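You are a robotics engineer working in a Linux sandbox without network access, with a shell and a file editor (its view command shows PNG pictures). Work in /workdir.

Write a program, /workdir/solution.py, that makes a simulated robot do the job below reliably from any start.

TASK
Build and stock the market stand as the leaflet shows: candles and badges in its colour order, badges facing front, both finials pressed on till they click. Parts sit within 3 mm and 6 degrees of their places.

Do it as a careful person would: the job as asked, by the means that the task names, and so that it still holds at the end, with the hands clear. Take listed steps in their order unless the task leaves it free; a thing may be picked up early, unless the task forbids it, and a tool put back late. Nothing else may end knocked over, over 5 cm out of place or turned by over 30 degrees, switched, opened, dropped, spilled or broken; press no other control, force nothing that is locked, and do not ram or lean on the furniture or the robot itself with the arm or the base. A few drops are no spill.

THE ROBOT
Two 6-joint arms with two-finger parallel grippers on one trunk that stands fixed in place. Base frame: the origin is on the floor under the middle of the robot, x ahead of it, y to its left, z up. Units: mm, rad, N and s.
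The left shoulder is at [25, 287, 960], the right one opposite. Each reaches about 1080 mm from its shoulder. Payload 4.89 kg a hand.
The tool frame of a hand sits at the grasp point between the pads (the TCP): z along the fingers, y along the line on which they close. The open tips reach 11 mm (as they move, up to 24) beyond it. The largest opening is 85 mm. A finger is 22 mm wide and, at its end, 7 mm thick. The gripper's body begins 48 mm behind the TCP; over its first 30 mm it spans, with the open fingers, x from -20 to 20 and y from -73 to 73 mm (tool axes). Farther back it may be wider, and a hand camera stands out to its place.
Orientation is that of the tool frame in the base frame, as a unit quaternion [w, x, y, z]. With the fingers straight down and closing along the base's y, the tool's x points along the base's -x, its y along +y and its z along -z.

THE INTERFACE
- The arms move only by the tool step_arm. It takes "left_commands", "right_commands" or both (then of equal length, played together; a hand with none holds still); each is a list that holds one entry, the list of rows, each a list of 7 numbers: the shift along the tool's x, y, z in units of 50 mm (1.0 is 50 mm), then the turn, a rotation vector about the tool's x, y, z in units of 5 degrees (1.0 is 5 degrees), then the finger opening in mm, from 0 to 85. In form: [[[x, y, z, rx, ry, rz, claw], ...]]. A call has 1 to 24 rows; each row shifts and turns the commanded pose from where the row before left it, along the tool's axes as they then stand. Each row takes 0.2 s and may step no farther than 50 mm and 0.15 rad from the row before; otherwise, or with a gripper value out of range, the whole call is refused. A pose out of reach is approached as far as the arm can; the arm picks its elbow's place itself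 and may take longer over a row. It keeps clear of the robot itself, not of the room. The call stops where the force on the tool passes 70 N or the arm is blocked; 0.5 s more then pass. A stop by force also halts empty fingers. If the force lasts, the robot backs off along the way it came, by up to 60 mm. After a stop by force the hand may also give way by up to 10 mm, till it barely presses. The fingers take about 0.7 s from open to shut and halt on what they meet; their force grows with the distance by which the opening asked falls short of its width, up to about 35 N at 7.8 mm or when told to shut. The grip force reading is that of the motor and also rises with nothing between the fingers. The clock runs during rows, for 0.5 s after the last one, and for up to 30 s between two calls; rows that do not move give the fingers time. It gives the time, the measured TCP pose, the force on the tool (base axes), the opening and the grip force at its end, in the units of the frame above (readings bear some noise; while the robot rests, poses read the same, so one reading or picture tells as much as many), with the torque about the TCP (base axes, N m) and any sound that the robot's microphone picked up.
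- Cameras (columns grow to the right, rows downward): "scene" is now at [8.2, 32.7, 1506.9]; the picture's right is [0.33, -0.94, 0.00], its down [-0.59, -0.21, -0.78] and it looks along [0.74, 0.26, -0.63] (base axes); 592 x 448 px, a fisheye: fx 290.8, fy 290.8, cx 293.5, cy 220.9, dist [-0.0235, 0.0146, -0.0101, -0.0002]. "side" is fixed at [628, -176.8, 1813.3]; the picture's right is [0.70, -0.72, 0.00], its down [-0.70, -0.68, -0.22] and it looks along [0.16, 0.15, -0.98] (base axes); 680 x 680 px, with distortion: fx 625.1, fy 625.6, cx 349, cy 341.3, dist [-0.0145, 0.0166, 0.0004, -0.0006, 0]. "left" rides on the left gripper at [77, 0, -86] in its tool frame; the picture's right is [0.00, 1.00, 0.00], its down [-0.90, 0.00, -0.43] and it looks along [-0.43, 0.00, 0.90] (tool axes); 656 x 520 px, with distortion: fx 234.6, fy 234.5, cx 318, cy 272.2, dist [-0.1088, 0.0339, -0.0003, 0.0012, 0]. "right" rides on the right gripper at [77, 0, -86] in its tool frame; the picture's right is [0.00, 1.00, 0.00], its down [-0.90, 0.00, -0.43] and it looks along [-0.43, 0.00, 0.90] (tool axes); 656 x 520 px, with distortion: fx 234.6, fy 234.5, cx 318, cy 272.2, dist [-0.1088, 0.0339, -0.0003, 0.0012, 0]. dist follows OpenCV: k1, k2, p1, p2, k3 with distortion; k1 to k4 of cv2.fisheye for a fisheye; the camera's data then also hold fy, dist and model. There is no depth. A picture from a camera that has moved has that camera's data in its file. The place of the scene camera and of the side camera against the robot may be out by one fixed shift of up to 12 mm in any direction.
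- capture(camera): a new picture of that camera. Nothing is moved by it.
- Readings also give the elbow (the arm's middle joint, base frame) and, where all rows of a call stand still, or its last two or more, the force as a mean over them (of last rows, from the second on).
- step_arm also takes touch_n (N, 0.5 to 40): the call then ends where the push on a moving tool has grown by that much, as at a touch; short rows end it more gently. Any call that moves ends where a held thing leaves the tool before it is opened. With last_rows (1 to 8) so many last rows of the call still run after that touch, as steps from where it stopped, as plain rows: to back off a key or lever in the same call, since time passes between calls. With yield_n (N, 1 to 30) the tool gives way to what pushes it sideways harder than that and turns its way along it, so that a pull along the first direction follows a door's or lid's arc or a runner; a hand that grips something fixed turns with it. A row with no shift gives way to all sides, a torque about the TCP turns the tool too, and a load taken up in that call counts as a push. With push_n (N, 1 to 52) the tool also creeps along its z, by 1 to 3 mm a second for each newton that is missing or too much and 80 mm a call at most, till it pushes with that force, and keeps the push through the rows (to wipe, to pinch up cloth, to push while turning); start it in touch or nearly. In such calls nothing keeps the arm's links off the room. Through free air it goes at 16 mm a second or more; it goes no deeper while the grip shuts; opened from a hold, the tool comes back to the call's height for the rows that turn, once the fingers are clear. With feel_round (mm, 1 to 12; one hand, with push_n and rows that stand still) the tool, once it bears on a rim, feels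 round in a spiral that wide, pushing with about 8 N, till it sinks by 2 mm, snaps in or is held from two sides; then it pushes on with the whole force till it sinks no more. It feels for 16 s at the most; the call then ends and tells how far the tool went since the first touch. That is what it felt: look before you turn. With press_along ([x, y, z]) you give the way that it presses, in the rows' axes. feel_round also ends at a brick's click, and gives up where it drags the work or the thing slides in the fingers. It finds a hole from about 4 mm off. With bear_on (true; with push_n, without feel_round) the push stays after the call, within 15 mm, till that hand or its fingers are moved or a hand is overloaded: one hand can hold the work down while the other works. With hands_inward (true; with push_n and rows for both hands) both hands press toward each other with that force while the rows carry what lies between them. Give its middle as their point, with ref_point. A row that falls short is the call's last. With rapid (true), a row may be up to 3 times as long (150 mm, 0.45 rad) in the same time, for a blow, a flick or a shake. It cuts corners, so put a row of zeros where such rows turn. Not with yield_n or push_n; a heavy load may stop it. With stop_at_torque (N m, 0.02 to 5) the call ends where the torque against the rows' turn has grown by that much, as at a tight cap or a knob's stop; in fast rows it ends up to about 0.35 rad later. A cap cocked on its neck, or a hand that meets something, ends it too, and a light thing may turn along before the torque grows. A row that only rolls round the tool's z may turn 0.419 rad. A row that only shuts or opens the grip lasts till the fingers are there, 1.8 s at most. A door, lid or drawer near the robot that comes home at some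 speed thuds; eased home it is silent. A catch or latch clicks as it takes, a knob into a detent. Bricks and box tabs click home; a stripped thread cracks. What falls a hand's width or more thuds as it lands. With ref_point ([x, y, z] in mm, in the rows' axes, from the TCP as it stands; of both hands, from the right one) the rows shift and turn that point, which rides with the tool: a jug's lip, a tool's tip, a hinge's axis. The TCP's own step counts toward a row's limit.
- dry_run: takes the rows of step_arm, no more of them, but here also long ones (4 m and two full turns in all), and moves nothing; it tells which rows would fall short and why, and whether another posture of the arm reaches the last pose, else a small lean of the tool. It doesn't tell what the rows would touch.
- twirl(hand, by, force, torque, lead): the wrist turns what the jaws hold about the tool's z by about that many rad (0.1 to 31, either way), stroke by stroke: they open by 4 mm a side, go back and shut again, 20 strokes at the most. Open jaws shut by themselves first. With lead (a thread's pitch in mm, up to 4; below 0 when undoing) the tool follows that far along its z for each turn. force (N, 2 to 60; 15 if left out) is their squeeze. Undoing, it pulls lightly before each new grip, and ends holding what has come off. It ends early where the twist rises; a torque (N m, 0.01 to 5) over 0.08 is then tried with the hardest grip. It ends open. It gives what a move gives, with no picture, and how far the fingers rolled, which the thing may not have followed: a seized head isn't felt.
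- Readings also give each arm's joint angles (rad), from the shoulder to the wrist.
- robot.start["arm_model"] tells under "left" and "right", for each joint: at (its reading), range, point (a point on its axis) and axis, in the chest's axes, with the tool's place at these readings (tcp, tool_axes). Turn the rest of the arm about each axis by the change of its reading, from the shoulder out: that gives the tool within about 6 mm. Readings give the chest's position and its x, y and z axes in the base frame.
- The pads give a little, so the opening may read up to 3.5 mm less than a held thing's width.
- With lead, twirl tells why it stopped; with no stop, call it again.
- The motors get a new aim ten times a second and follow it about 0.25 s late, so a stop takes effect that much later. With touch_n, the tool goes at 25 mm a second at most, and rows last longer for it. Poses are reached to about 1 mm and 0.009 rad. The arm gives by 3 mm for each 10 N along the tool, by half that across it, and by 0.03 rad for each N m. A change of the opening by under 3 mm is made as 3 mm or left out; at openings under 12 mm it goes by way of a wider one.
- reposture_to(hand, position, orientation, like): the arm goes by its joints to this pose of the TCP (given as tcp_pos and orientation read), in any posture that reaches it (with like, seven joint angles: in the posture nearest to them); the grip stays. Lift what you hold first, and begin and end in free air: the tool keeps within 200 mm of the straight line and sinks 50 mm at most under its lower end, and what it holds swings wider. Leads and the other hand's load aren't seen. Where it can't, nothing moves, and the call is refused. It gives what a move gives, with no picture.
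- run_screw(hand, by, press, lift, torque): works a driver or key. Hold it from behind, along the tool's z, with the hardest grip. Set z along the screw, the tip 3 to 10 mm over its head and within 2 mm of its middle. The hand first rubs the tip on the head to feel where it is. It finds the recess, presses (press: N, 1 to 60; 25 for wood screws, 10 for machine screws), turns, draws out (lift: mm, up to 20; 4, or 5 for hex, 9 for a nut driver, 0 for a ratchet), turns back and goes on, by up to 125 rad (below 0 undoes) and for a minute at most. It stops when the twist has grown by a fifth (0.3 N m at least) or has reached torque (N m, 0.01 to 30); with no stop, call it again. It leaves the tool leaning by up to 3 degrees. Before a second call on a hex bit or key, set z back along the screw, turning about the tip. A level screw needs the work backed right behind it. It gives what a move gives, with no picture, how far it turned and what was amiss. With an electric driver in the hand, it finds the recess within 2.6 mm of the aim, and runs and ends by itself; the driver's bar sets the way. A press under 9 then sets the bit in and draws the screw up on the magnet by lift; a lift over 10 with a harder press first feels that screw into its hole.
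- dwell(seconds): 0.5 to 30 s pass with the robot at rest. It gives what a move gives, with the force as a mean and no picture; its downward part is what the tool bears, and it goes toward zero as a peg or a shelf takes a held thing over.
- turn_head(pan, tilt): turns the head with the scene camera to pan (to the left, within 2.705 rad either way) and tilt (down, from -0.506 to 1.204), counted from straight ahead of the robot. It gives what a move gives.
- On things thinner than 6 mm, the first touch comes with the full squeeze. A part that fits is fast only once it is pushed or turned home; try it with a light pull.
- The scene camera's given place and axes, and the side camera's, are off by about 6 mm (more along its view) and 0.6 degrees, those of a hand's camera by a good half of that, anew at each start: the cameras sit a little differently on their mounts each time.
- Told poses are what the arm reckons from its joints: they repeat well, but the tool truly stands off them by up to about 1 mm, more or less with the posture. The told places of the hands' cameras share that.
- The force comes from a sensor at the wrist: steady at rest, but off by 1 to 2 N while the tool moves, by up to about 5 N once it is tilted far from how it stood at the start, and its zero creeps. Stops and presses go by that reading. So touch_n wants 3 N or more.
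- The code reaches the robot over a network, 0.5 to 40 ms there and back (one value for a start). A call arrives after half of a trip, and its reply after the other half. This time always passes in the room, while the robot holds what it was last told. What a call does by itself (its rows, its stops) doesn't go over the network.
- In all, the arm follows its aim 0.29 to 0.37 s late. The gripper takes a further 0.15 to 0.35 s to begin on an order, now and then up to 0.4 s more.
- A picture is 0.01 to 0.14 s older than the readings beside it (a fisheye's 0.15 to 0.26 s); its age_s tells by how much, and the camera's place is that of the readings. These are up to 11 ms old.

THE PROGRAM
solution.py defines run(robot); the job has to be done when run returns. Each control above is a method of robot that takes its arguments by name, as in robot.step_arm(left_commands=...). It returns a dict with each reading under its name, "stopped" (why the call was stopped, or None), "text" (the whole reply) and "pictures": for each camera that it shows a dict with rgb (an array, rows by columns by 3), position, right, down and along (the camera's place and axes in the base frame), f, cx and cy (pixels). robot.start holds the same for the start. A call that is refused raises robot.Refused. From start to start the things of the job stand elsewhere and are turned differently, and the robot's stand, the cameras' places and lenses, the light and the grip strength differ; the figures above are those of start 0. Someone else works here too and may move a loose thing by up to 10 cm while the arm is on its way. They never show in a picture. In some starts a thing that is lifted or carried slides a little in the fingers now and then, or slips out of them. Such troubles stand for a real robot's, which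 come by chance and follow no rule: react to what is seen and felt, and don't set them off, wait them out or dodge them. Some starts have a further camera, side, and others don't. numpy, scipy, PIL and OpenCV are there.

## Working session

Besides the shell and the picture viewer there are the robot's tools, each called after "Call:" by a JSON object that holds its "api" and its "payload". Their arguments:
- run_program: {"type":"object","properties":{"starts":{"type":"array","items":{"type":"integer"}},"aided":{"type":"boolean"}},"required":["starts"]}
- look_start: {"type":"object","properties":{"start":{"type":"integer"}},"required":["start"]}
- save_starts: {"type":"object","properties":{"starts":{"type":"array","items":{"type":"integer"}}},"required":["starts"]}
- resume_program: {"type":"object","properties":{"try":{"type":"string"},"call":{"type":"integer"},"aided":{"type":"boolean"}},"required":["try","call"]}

Start 0 reads:
t: 0.0
left_tcp_pos: [538.7, 155.2, 1026.4]
left_orientation: [0.0, -0.001, 1.0, 0.001]
left_force: [0.0, 0.0, 0.0]
left_torque: [0.0, 0.0, 0.0]
left_opening: 85.2
left_grip_force: 0.0
left_joint angles: [0.258, 0.131, 0.0, 1.733, 1.862, 1.571, 0.26]
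left_elbow: [112.1, 399.0, 1381.0]
right_tcp_pos: [539.8, -346.3, 1015.3]
right_orientation: [0.0, 0.0, 1.0, 0.0]
right_force: [0.0, 0.0, 0.0]
right_torque: [0.0, 0.0, 0.0]
right_opening: 85.2
right_grip_force: 0.1
right_joint angles: [-0.127, -0.009, 0.0, 1.911, 1.902, 1.571, -0.127]
right_elbow: [56.9, -413.1, 1385.1]
chest position: [0.0, 0.1, 959.9]
chest axes: [[1.0, 0.0, 0.0], [0.0, 1.0, 0.0], [0.0, 0.0, 1.0]]
head pan, tilt: [0.333, 0.677]
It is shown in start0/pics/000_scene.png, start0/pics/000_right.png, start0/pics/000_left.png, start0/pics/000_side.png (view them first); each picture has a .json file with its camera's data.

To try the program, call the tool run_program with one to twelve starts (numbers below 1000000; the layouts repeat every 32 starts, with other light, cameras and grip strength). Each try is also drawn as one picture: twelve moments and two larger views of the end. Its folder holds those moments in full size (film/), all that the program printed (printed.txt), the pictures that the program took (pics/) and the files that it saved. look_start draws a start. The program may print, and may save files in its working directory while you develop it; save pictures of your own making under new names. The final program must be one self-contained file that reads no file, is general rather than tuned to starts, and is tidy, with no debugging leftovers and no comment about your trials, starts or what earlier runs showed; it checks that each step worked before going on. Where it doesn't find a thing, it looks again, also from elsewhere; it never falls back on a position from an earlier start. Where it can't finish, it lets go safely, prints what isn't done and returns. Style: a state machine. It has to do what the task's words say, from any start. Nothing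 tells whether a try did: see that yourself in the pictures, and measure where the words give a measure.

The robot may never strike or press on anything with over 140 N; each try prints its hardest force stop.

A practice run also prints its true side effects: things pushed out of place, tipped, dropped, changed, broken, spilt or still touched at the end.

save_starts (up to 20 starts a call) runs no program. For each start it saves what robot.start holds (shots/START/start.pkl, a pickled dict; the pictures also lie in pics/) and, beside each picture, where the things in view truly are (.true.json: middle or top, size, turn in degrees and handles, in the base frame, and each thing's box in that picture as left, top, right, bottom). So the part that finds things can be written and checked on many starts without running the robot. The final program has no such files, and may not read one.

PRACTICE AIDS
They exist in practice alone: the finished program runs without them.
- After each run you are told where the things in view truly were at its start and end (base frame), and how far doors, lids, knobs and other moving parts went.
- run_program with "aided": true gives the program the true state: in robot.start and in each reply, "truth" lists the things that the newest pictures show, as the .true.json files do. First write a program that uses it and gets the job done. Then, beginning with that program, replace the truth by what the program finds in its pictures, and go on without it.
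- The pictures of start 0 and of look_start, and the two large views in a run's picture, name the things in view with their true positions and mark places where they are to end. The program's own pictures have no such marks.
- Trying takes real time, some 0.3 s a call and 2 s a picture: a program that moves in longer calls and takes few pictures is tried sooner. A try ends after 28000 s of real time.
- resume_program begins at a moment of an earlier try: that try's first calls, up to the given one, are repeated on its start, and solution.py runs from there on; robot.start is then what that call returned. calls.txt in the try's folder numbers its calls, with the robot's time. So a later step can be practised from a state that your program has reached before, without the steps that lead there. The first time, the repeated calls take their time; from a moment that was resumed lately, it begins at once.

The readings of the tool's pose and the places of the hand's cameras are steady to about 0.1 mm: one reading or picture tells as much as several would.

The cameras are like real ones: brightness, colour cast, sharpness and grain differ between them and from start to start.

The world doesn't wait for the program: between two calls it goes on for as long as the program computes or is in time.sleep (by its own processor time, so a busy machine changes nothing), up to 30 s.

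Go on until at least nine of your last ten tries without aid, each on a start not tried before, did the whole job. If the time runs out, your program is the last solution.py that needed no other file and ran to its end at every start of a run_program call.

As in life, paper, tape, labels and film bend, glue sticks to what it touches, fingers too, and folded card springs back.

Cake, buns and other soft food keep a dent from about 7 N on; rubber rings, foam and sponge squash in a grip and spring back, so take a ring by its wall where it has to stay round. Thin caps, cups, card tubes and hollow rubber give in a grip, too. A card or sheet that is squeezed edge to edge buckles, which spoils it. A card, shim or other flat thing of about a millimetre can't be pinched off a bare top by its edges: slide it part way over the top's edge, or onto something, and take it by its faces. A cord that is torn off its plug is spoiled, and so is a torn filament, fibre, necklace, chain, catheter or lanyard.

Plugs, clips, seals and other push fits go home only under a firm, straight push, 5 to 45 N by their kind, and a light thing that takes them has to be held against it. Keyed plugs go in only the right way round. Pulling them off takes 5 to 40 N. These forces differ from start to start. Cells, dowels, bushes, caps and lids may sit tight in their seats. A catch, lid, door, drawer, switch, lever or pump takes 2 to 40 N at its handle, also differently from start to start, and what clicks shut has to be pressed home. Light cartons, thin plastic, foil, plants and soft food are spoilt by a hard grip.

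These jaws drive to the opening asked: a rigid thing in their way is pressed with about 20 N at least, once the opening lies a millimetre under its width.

```bash
cd /workdir; ls -laR . | head -50; cat start0/pics/*.json | head -300; nproc; free -g; python3 -c "import cv2, scipy, numpy, sys; print(cv2.__version__, scipy.__version__, numpy.__version__, sys.version)"
```

```text
.:
total 16
drwxr-xr-x  4 agent agent 4096 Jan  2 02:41 .
drwxr-xr-x 22 root  root  4096 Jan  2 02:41 ..
drwxr-xr-x  2 agent agent 4096 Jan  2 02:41 pics
drwxr-xr-x  3 agent agent 4096 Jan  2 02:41 start0

./pics:
total 8
drwxr-xr-x 2 agent agent 4096 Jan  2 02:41 .
drwxr-xr-x 4 agent agent 4096 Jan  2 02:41 ..

./start0:
total 12
drwxr-xr-x 3 agent agent 4096 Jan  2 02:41 .
drwxr-xr-x 4 agent agent 4096 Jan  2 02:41 ..
drwxr-xr-x 2 agent agent 4096 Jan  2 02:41 pics

./start0/pics:
total 2056
drwxr-xr-x 2 agent agent   4096 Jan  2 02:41 .
drwxr-xr-x 3 agent agent   4096 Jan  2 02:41 ..
-rw-r--r-- 1 agent agent    272 Jan  1  1970 000_left.json
-rw-r--r-- 1 agent agent 491965 Jan  1  1970 000_left.png
-rw-r--r-- 1 agent agent    274 Jan  1  1970 000_right.json
-rw-r--r-- 1 agent agent 468246 Jan  1  1970 000_right.png
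-rw-r--r-- 1 agent agent    271 Jan  1  1970 000_scene.json
-rw-r--r-- 1 agent agent 439339 Jan  1  1970 000_scene.png
-rw-r--r-- 1 agent agent    275 Jan  1  1970 000_side.json
-rw-r--r-- 1 agent agent 670725 Jan  1  1970 000_side.png
{"position": [462.4, 154.9, 1112.5], "right": [-0.0004, 1.0, 0.0005], "down": [0.9033, 0.0001, 0.4292], "along": [0.4292, 0.0006, -0.9033], "f": 234.6, "cx": 318.0, "cy": 272.2, "fy": 234.5, "dist": [-0.1088, 0.0339, -0.0003, 0.0012, 0], "model": "radial", "age_s": 0.047}{"position": [464.2, -345.5, 1101.7], "right": [0.0001, 1.0, -0.0013], "down": [0.9032, 0.0005, 0.4293], "along": [0.4293, -0.0012, -0.9032], "f": 234.6, "cx": 318.0, "cy": 272.2, "fy": 234.5, "dist": [-0.1088, 0.0339, -0.0003, 0.0012, 0], "model": "radial", "age_s": 0.052}{"position": [8.2, 32.7, 1506.9], "right": [0.3279, -0.9447, 0.0], "down": [-0.5922, -0.2055, -0.7791], "along": [0.7361, 0.2555, -0.6268], "f": 290.8, "cx": 293.5, "cy": 220.9, "fy": 290.8, "dist": [-0.0235, 0.0146, -0.0101, -0.0002], "model": "fisheye", "age_s": 0.232}{"position": [628.0, -176.8, 1813.3], "right": [0.6968, -0.7173, 0.0], "down": [-0.6999, -0.6799, -0.219], "along": [0.1571, 0.1526, -0.9757], "f": 625.1, "cx": 349.0, "cy": 341.3, "fy": 625.6, "dist": [-0.0145, 0.0166, 0.0004, -0.0006, 0], "model": "radial", "age_s": 0.027}2
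               total        used        free      shared  buff/cache   available
Mem:               3           0           3           0           0           3
Swap:              0           0           0
4.12.0 1.16.1 2.3.5 3.13.15 (main, Aug  5 2026, 12:25:43) [GCC 15.3.0]
```

View /workdir/start0/pics/000_scene.png

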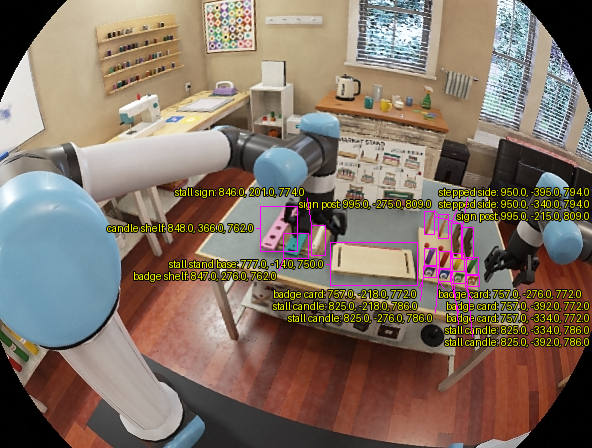

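View /workdir/start0/pics/000_side.png

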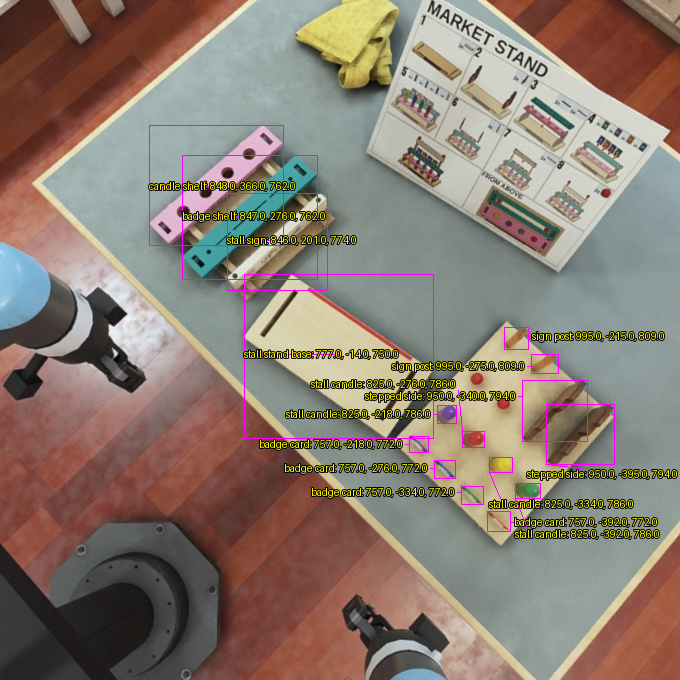

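View /workdir/start0/pics/000_left.png

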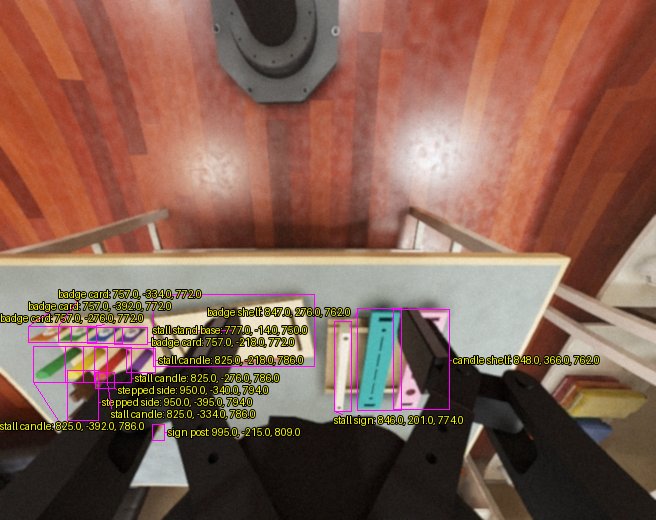

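View /workdir/start0/pics/000_right.png

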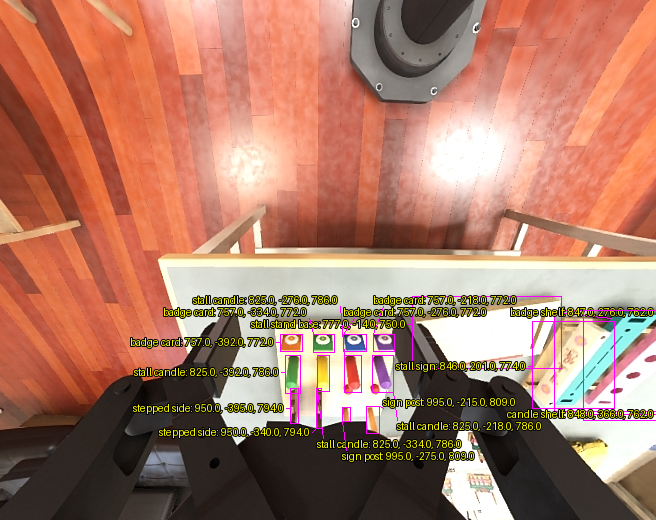

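Call:
{"api": "save_starts", "payload": {"starts": [0,1,2,3,4,5,6,7,8,9,10,11,12,13,14,15]}}

```text
shots/0: start.pkl, pics/000_scene.true.json, pics/000_right.true.json, pics/000_left.true.json, pics/000_side.true.json
shots/1: start.pkl, pics/000_scene.true.json, pics/000_right.true.json, pics/000_left.true.json, pics/000_side.true.json
shots/2: start.pkl, pics/000_scene.true.json, pics/000_right.true.json, pics/000_left.true.json, pics/000_side.true.json
shots/3: start.pkl, pics/000_scene.true.json, pics/000_right.true.json, pics/000_left.true.json, pics/000_side.true.json
shots/4: start.pkl, pics/000_scene.true.json, pics/000_right.true.json, pics/000_left.true.json, pics/000_side.true.json
shots/5: start.pkl, pics/000_scene.true.json, pics/000_right.true.json, pics/000_left.true.json, pics/000_side.true.json
shots/6: start.pkl, pics/000_scene.true.json, pics/000_right.true.json, pics/000_left.true.json, pics/000_side.true.json
shots/7: start.pkl, pics/000_scene.true.json, pics/000_right.true.json, pics/000_left.true.json, pics/000_side.true.json
shots/8: start.pkl, pics/000_scene.true.json, pics/000_right.true.json, pics/000_left.true.json, pics/000_side.true.json
shots/9: start.pkl, pics/000_scene.true.json, pics/000_right.true.json, pics/000_left.true.json, pics/000_side.true.json
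shots/10: start.pkl, pics/000_scene.true.json, pics/000_right.true.json, pics/000_left.true.json, pics/000_side.true.json
shots/11: start.pkl, pics/000_scene.true.json, pics/000_right.true.json, pics/000_left.true.json, pics/000_side.true.json
shots/12: start.pkl, pics/000_scene.true.json, pics/000_right.true.json, pics/000_left.true.json, pics/000_side.true.json
shots/13: start.pkl, pics/000_scene.true.json, pics/000_right.true.json, pics/000_left.true.json, pics/000_side.true.json
shots/14: start.pkl, pics/000_scene.true.json, pics/000_right.true.json, pics/000_left.true.json, pics/000_side.true.json
shots/15: start.pkl, pics/000_scene.true.json, pics/000_right.true.json, pics/000_left.true.json, pics/000_side.true.json
```

Call:
{"api": "look_start", "payload": {"start": 1}}

```text
t: 0.0
left_tcp_pos: [526.2, 193.3, 1091.8]
left_orientation: [0.0, 0.0, 1.0, 0.0]
left_force: [0.0, 0.0, 0.0]
left_torque: [0.0, 0.0, 0.0]
left_opening: 85.1
left_grip_force: 0.1
left_joint angles: [0.19, 0.028, 0.0, 1.672, 1.702, 1.571, 0.192]
left_elbow: [70.9, 411.1, 1384.9]
right_tcp_pos: [600.6, -412.5, 1026.6]
right_orientation: [0.0, 0.001, 1.0, 0.001]
right_force: [0.0, 0.0, 0.0]
right_torque: [0.0, 0.0, 0.0]
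right_opening: 85.1
right_grip_force: 0.0
right_joint angles: [-0.237, 0.115, 0.0, 1.749, 1.862, 1.569, -0.236]
right_elbow: [108.7, -425.2, 1382.0]
chest position: [0.0, 0.1, 960.0]
chest axes: [[1.0, 0.0, 0.0], [0.0, 1.0, 0.0], [0.0, 0.0, 1.0]]
head pan, tilt: [-0.073, 0.798]
pictures: runs/002_start1/pics/000_scene.png, runs/002_start1/pics/000_right.png, runs/002_start1/pics/000_left.png, runs/002_start1/pics/000_side.png
```

```bash
cd /workdir; ls shots/0 shots/0/pics; cat shots/0/pics/000_side.true.json; echo; cat shots/0/pics/000_scene.true.json; python3 -c "
import pickle
d=pickle.load(open('shots/0/start.pkl','rb'))
for k,v in d.items():
    if k!='pictures': print(k, v)
for k,v in d['pictures'].items():
    print(k, {a:(b if a!='rgb' else b.shape) for a,b in v.items()})
"
```

```text
shots/0:
pics
start.pkl

shots/0/pics:
000_left.json
000_left.png
000_left.true.json
000_right.json
000_right.png
000_right.true.json
000_scene.json
000_scene.png
000_scene.true.json
000_side.json
000_side.png
000_side.true.json
{"time_s": 0.0, "things": [{"name": "stall stand base", "centre": [777.0, -14.0, 750.0], "size": [300.0, 142.0, 20.0], "yaw": 99.0, "tilt": 0, "foot_top_z": [740.0, 760.0], "box": [244, 274, 433, 438]}, {"name": "stepped side", "centre": [950.0, -340.0, 794.0], "size": [9.0, 120.0, 100.0], "yaw": -90.0, "tilt": 0, "foot_top_z": [744.0, 844.0], "box": [522, 380, 587, 441]}, {"name": "stepped side", "centre": [950.0, -395.0, 794.0], "size": [9.0, 120.0, 100.0], "yaw": -90.0, "tilt": 0, "foot_top_z": [744.0, 844.0], "box": [546, 404, 614, 464]}, {"name": "badge shelf", "centre": [847.0, 276.0, 762.0], "size": [280.0, 54.0, 12.0], "yaw": -1.0, "tilt": 0, "foot_top_z": [756.0, 768.0], "box": [182, 155, 317, 279]}, {"name": "candle shelf", "centre": [848.0, 366.0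, 762.0], "size": [280.0, 54.0, 12.0], "yaw": -1.0, "tilt": 0, "foot_top_z": [756.0, 768.0], "box": [149, 125, 283, 245]}, {"name": "badge card", "centre": [757.0, -276.0, 772.0], "size": [36.0, 6.0, 56.0], "yaw": -90.0, "tilt": 2, "foot_top_z": [744.0, 800.0], "box": [434, 460, 455, 478]}, {"name": "badge card", "centre": [757.0, -392.0, 772.0], "size": [36.0, 6.0, 56.0], "yaw": -90.0, "tilt": 2, "foot_top_z": [744.0, 800.0], "box": [487, 511, 510, 531]}, {"name": "badge card", "centre": [757.0, -218.0, 772.0], "size": [36.0, 6.0, 56.0], "yaw": -90.0, "tilt": 2, "foot_top_z": [744.0, 800.0], "box": [409, 436, 428, 452]}, {"name": "badge card", "centre": [757.0, -334.0, 772.0], "size": [36.0, 6.0, 56.0], "yaw": -90.0, "tilt": 2, "foot_top_z": [744.0, 800.0], "box": [461, 486, 483, 504]}, {"name": "stall candle", "centre": [825.0, -334.0, 786.0], "size": [22.0, 22.0, 85.0], "yaw": -90.0, "tilt": 0, "foot_top_z": [744.0, 829.0], "box": [489, 457, 512, 472]}, {"name": "stall candle", "centre": [825.0, -218.0, 786.0], "size": [22.0, 22.0, 85.0], "yaw": -90.0, "tilt": 0, "foot_top_z": [744.0, 829.0], "box": [437, 405, 456, 423]}, {"name": "stall candle", "centre": [825.0, -392.0, 786.0], "size": [22.0, 22.0, 85.0], "yaw": -90.0, "tilt": 0, "foot_top_z": [744.0, 829.0], "box": [515, 483, 540, 498]}, {"name": "stall candle", "centre": [825.0, -276.0, 786.0], "size": [22.0, 22.0, 85.0], "yaw": -90.0, "tilt": 0, "foot_top_z": [744.0, 829.0], "box": [462, 431, 484, 447]}, {"name": "sign post", "centre": [995.0, -215.0, 809.0], "size": [14.0, 14.0, 127.0], "yaw": -90.0, "tilt": 0, "foot_top_z": [745.0, 872.0], "box": [504, 327, 528, 349]}, {"name": "sign post", "centre": [995.0, -275.0, 809.0], "size": [14.0, 14.0, 127.0], "yaw": -90.0, "tilt": 0, "foot_top_z": [745.0, 872.0], "box":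 [531, 354, 558, 373]}, {"name": "stall sign", "centre": [846.0, 201.0, 774.0], "size": [224.0, 16.0, 36.0], "yaw": -1.0, "tilt": 0, "foot_top_z": [756.0, 792.0], "box": [227, 193, 327, 290]}]}
{"time_s": 0.0, "things": [{"name": "stall stand base", "centre": [777.0, -14.0, 750.0], "size": [300.0, 142.0, 20.0], "yaw": 99.0, "tilt": 0, "foot_top_z": [740.0, 760.0], "box": [330, 242, 417, 285]}, {"name": "stepped side", "centre": [950.0, -340.0, 794.0], "size": [9.0, 120.0, 100.0], "yaw": -90.0, "tilt": 0, "foot_top_z": [744.0, 844.0], "box": [451, 223, 461, 258]}, {"name": "stepped side", "centre": [950.0, -395.0, 794.0], "size": [9.0, 120.0, 100.0], "yaw": -90.0, "tilt": 0, "foot_top_z": [744.0, 844.0], "box": [462, 227, 473, 259]}, {"name": "badge shelf", "centre": [847.0, 276.0, 762.0], "size": [280.0, 54.0, 12.0], "yaw": -1.0, "tilt": 0, "foot_top_z": [756.0, 768.0], "box": [283, 233, 308, 258]}, {"name": "candle shelf", "centre": [848.0, 366.0, 762.0], "size": [280.0, 54.0, 12.0], "yaw": -1.0, "tilt": 0, "foot_top_z": [756.0, 768.0], "box": [260, 206, 297, 251]}, {"name": "badge card", "centre": [757.0, -276.0, 772.0], "size": [36.0, 6.0, 56.0], "yaw": -90.0, "tilt": 2, "foot_top_z": [744.0, 800.0], "box": [438, 269, 450, 281]}, {"name": "badge card", "centre": [757.0, -392.0, 772.0], "size": [36.0, 6.0, 56.0], "yaw": -90.0, "tilt": 2, "foot_top_z": [744.0, 800.0], "box": [465, 275, 479, 286]}, {"name": "badge card", "centre": [757.0, -218.0, 772.0], "size": [36.0, 6.0, 56.0], "yaw": -90.0, "tilt": 2, "foot_top_z": [744.0, 800.0], "box": [423, 266, 436, 277]}, {"name": "badge card", "centre": [757.0, -334.0, 772.0], "size": [36.0, 6.0, 56.0], "yaw": -90.0, "tilt": 2, "foot_top_z": [744.0, 800.0], "box": [451, 271, 465, 283]}, {"name": "stall candle", "centre": [825.0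, -334.0, 786.0], "size": [22.0, 22.0, 85.0], "yaw": -90.0, "tilt": 0, "foot_top_z": [744.0, 829.0], "box": [452, 253, 464, 271]}, {"name": "stall candle", "centre": [825.0, -218.0, 786.0], "size": [22.0, 22.0, 85.0], "yaw": -90.0, "tilt": 0, "foot_top_z": [744.0, 829.0], "box": [424, 248, 436, 265]}, {"name": "stall candle", "centre": [825.0, -392.0, 786.0], "size": [22.0, 22.0, 85.0], "yaw": -90.0, "tilt": 0, "foot_top_z": [744.0, 829.0], "box": [466, 257, 478, 274]}, {"name": "stall candle", "centre": [825.0, -276.0, 786.0], "size": [22.0, 22.0, 85.0], "yaw": -90.0, "tilt": 0, "foot_top_z": [744.0, 829.0], "box": [439, 251, 450, 268]}, {"name": "sign post", "centre": [995.0, -215.0, 809.0], "size": [14.0, 14.0, 127.0], "yaw": -90.0, "tilt": 0, "foot_top_z": [745.0, 872.0], "box": [424, 211, 434, 234]}, {"name": "sign post", "centre": [995.0, -275.0, 809.0], "size": [14.0, 14.0, 127.0], "yaw": -90.0, "tilt": 0, "foot_top_z": [745.0, 872.0], "box": [438, 214, 448, 238]}, {"name": "stall sign", "centre": [846.0, 201.0, 774.0], "size": [224.0, 16.0, 36.0], "yaw": -1.0, "tilt": 0, "foot_top_z": [756.0, 792.0], "box": [311, 225, 325, 255]}]}stopped None
text t: 0.0
left_tcp_pos: [538.7, 155.2, 1026.4]
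left_orientation: [0.0, -0.001, 1.0, 0.001]
left_force: [0.0, 0.0, 0.0]
left_torque: [0.0, 0.0, 0.0]
left_opening: 85.2
left_grip_force: 0.0
left_joint angles: [0.258, 0.131, 0.0, 1.733, 1.862, 1.571, 0.26]
left_elbow: [112.1, 399.0, 1381.0]
right_tcp_pos: [539.8, -346.3, 1015.3]
right_orientation: [0.0, 0.0, 1.0, 0.0]
right_force: [0.0, 0.0, 0.0]
right_torque: [0.0, 0.0, 0.0]
right_opening: 85.2
right_grip_force: 0.1
right_joint angles: [-0.127, -0.009, 0.0, 1.911, 1.902, 1.571, -0.127]
right_elbow: [56.9, -413.1, 1385.1]
chest position: [0.0, 0.1, 959.9]
chest axes: [[1.0, 0.0, 0.0], [0.0, 1.0, 0.0], [0.0, 0.0, 1.0]]
head pan, tilt: [0.333, 0.677]
t 0.0
left_tcp_pos [538.7, 155.2, 1026.4]
left_orientation [0.0, -0.001, 1.0, 0.001]
left_force [0.0, 0.0, 0.0]
left_torque [0.0, 0.0, 0.0]
left_opening 85.2
left_grip_force 0.0
left_joint angles [0.258, 0.131, 0.0, 1.733, 1.862, 1.571, 0.26]
left_elbow [112.1, 399.0, 1381.0]
right_tcp_pos [539.8, -346.3, 1015.3]
right_orientation [0.0, 0.0, 1.0, 0.0]
right_force [0.0, 0.0, 0.0]
right_torque [0.0, 0.0, 0.0]
right_opening 85.2
right_grip_force 0.1
right_joint angles [-0.127, -0.009, 0.0, 1.911, 1.902, 1.571, -0.127]
right_elbow [56.9, -413.1, 1385.1]
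chest position [0.0, 0.1, 959.9]
chest axes [[1.0, 0.0, 0.0], [0.0, 1.0, 0.0], [0.0, 0.0, 1.0]]
head pan, tilt [0.333, 0.677]
arm_model {'left': {'at': [0.25831, 0.13038, 0.0, 1.73224, 1.86157, 1.57167, 0.25936], 'range': [[-2.96706, 2.96706], [-1.65806, 1.95477], [0.0, 0.0], [0.03491, 2.86234], [-1.15192, 4.76475], [-2.96706, 2.96706], [-3.05433, 3.05433]], 'point': [[60.0, 420.0, 0.0], [24.8, 286.6, 0.0], [24.8, 286.6, 0.0], [111.7, 399.1, 421.4], [474.6, 303.2, 308.6], [442.2, 180.4, 308.6], [538.8, 155.0, 208.4]], 'axis': [[0.0, 0.0, -1.0], [0.2554, 0.9668, 0.0], [0.0, 0.0, 0.0], [0.2554, 0.9668, 0.0], [-0.2554, -0.9668, 0.0], [0.9668, -0.2554, -0.0011], [0.0009, -0.0011, 1.0]], 'slides': [False, False, False, False, False, False, False], 'tcp': [538.7, 155.2, 66.4], 'tool_axes': [[-1.0, -0.0011, 0.0009], [-0.0011, 1.0, 0.0011], [-0.0009, 0.0011, -1.0]]}, 'right': {'at': [-0.12706, -0.00925, 0.0, 1.91166, 1.90171, 1.57097, -0.12776], 'range': [[-2.96706, 2.96706], [-1.65806, 1.95477], [0.0, 0.0], [0.03491, 2.86234], [-1.15192, 4.76475], [-2.96706, 2.96706], [-3.05433, 3.05433]], 'point': [[60.0, -420.0, 0.0], [77.5, -283.1, 0.0], [77.5, -283.1, 0.0], [57.0, -412.6, 425.0], [424.6, -459.6, 297.4], [440.7, -333.6, 297.4], [539.9, -346.3, 197.3]], 'axis': [[0.0, 0.0, 1.0], [0.1268, 0.9919, 0.0], [0.0, 0.0, 0.0], [0.1268, 0.9919, 0.0], [-0.1268, -0.9919, 0.0], [-0.9919, 0.1268, 0.0007], [-0.0007, -0.0002, -1.0]], 'slides': [False, False, False, False, False, False, False], 'tcp': [539.8, -346.3, 55.3], 'tool_axes': [[-1.0, -0.0007, 0.0007], [-0.0007, 1.0, -0.0002], [-0.0007, -0.0002, -1.0]]}}
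scene {'position': array([   8.2,   32.7, 1506.9]), 'right': array([ 0.3279, -0.9447,  0.    ]), 'down': array([-0.5922, -0.2055, -0.7791]), 'along': array([ 0.7361,  0.2555, -0.6268]), 'f': 290.8, 'cx': 293.5, 'cy': 220.9, 'fy': 290.8, 'dist': array([-0.0235,  0.0146, -0.0101, -0.0002]), 'model': 'fisheye', 'age_s': 0.232, 'rgb': (448, 592, 3)}
right {'position': array([ 464.2, -345.5, 1101.7]), 'right': array([ 1.0e-04,  1.0e+00, -1.3e-03]), 'down': array([9.032e-01, 5.000e-04, 4.293e-01]), 'along': array([ 0.4293, -0.0012, -0.9032]), 'f': 234.6, 'cx': 318.0, 'cy': 272.2, 'fy': 234.5, 'dist': array([-0.1088,  0.0339, -0.0003,  0.0012,  0.    ]), 'model': 'radial', 'age_s': 0.052, 'rgb': (520, 656, 3)}
left {'position': array([ 462.4,  154.9, 1112.5]), 'right': array([-4.e-04,  1.e+00,  5.e-04]), 'down': array([9.033e-01, 1.000e-04, 4.292e-01]), 'along': array([ 4.292e-01,  6.000e-04, -9.033e-01]), 'f': 234.6, 'cx': 318.0, 'cy': 272.2, 'fy': 234.5, 'dist': array([-0.1088,  0.0339, -0.0003,  0.0012,  0.    ]), 'model': 'radial', 'age_s': 0.047, 'rgb': (520, 656, 3)}
side {'position': array([ 628. , -176.8, 1813.3]), 'right': array([ 0.6968, -0.7173,  0.    ]), 'down': array([-0.6999, -0.6799, -0.219 ]), 'along': array([ 0.1571,  0.1526, -0.9757]), 'f': 625.1, 'cx': 349.0, 'cy': 341.3, 'fy': 625.6, 'dist': array([-0.0145,  0.0166,  0.0004, -0.0006,  0.    ]), 'model': 'radial', 'age_s': 0.027, 'rgb': (680, 680, 3)}
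```

View /workdir/runs/002_start1/pics/000_side.png

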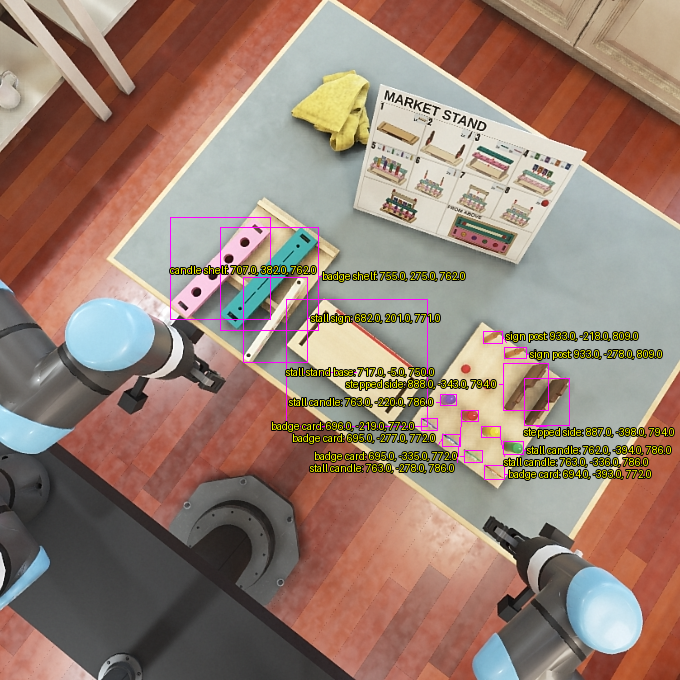

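View /workdir/runs/002_start1/pics/000_scene.png

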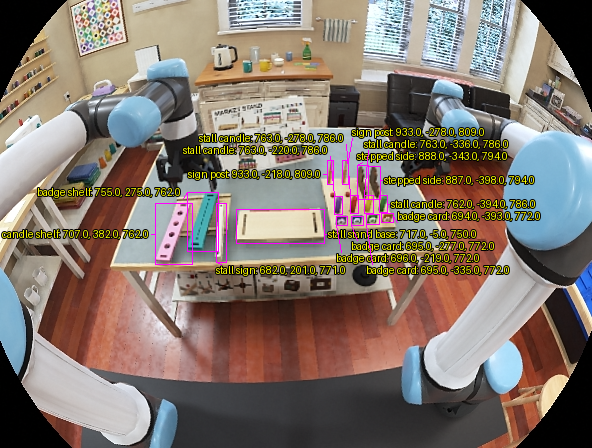

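Call:
{"api": "save_starts", "payload": {"starts": [16,17,18,19,20,21,22,23,24,25,26,27,28,29,30,31]}}

```text
shots/16: start.pkl, pics/000_scene.true.json, pics/000_right.true.json, pics/000_left.true.json, pics/000_side.true.json
shots/17: start.pkl, pics/000_scene.true.json, pics/000_right.true.json, pics/000_left.true.json, pics/000_side.true.json
shots/18: start.pkl, pics/000_scene.true.json, pics/000_right.true.json, pics/000_left.true.json, pics/000_side.true.json
shots/19: start.pkl, pics/000_scene.true.json, pics/000_right.true.json, pics/000_left.true.json, pics/000_side.true.json
shots/20: start.pkl, pics/000_scene.true.json, pics/000_right.true.json, pics/000_left.true.json, pics/000_side.true.json
shots/21: start.pkl, pics/000_scene.true.json, pics/000_right.true.json, pics/000_left.true.json, pics/000_side.true.json
shots/22: start.pkl, pics/000_scene.true.json, pics/000_right.true.json, pics/000_left.true.json, pics/000_side.true.json
shots/23: start.pkl, pics/000_scene.true.json, pics/000_right.true.json, pics/000_left.true.json, pics/000_side.true.json
shots/24: start.pkl, pics/000_scene.true.json, pics/000_right.true.json, pics/000_left.true.json, pics/000_side.true.json
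shots/25: start.pkl, pics/000_scene.true.json, pics/000_right.true.json, pics/000_left.true.json, pics/000_side.true.json
shots/26: start.pkl, pics/000_scene.true.json, pics/000_right.true.json, pics/000_left.true.json, pics/000_side.true.json
shots/27: start.pkl, pics/000_scene.true.json, pics/000_right.true.json, pics/000_left.true.json, pics/000_side.true.json
shots/28: start.pkl, pics/000_scene.true.json, pics/000_right.true.json, pics/000_left.true.json, pics/000_side.true.json
shots/29: start.pkl, pics/000_scene.true.json, pics/000_right.true.json, pics/000_left.true.json, pics/000_side.true.json
shots/30: start.pkl, pics/000_scene.true.json, pics/000_right.true.json, pics/000_left.true.json, pics/000_side.true.json
shots/31: start.pkl, pics/000_scene.true.json, pics/000_right.true.json, pics/000_left.true.json, pics/000_side.true.json
```

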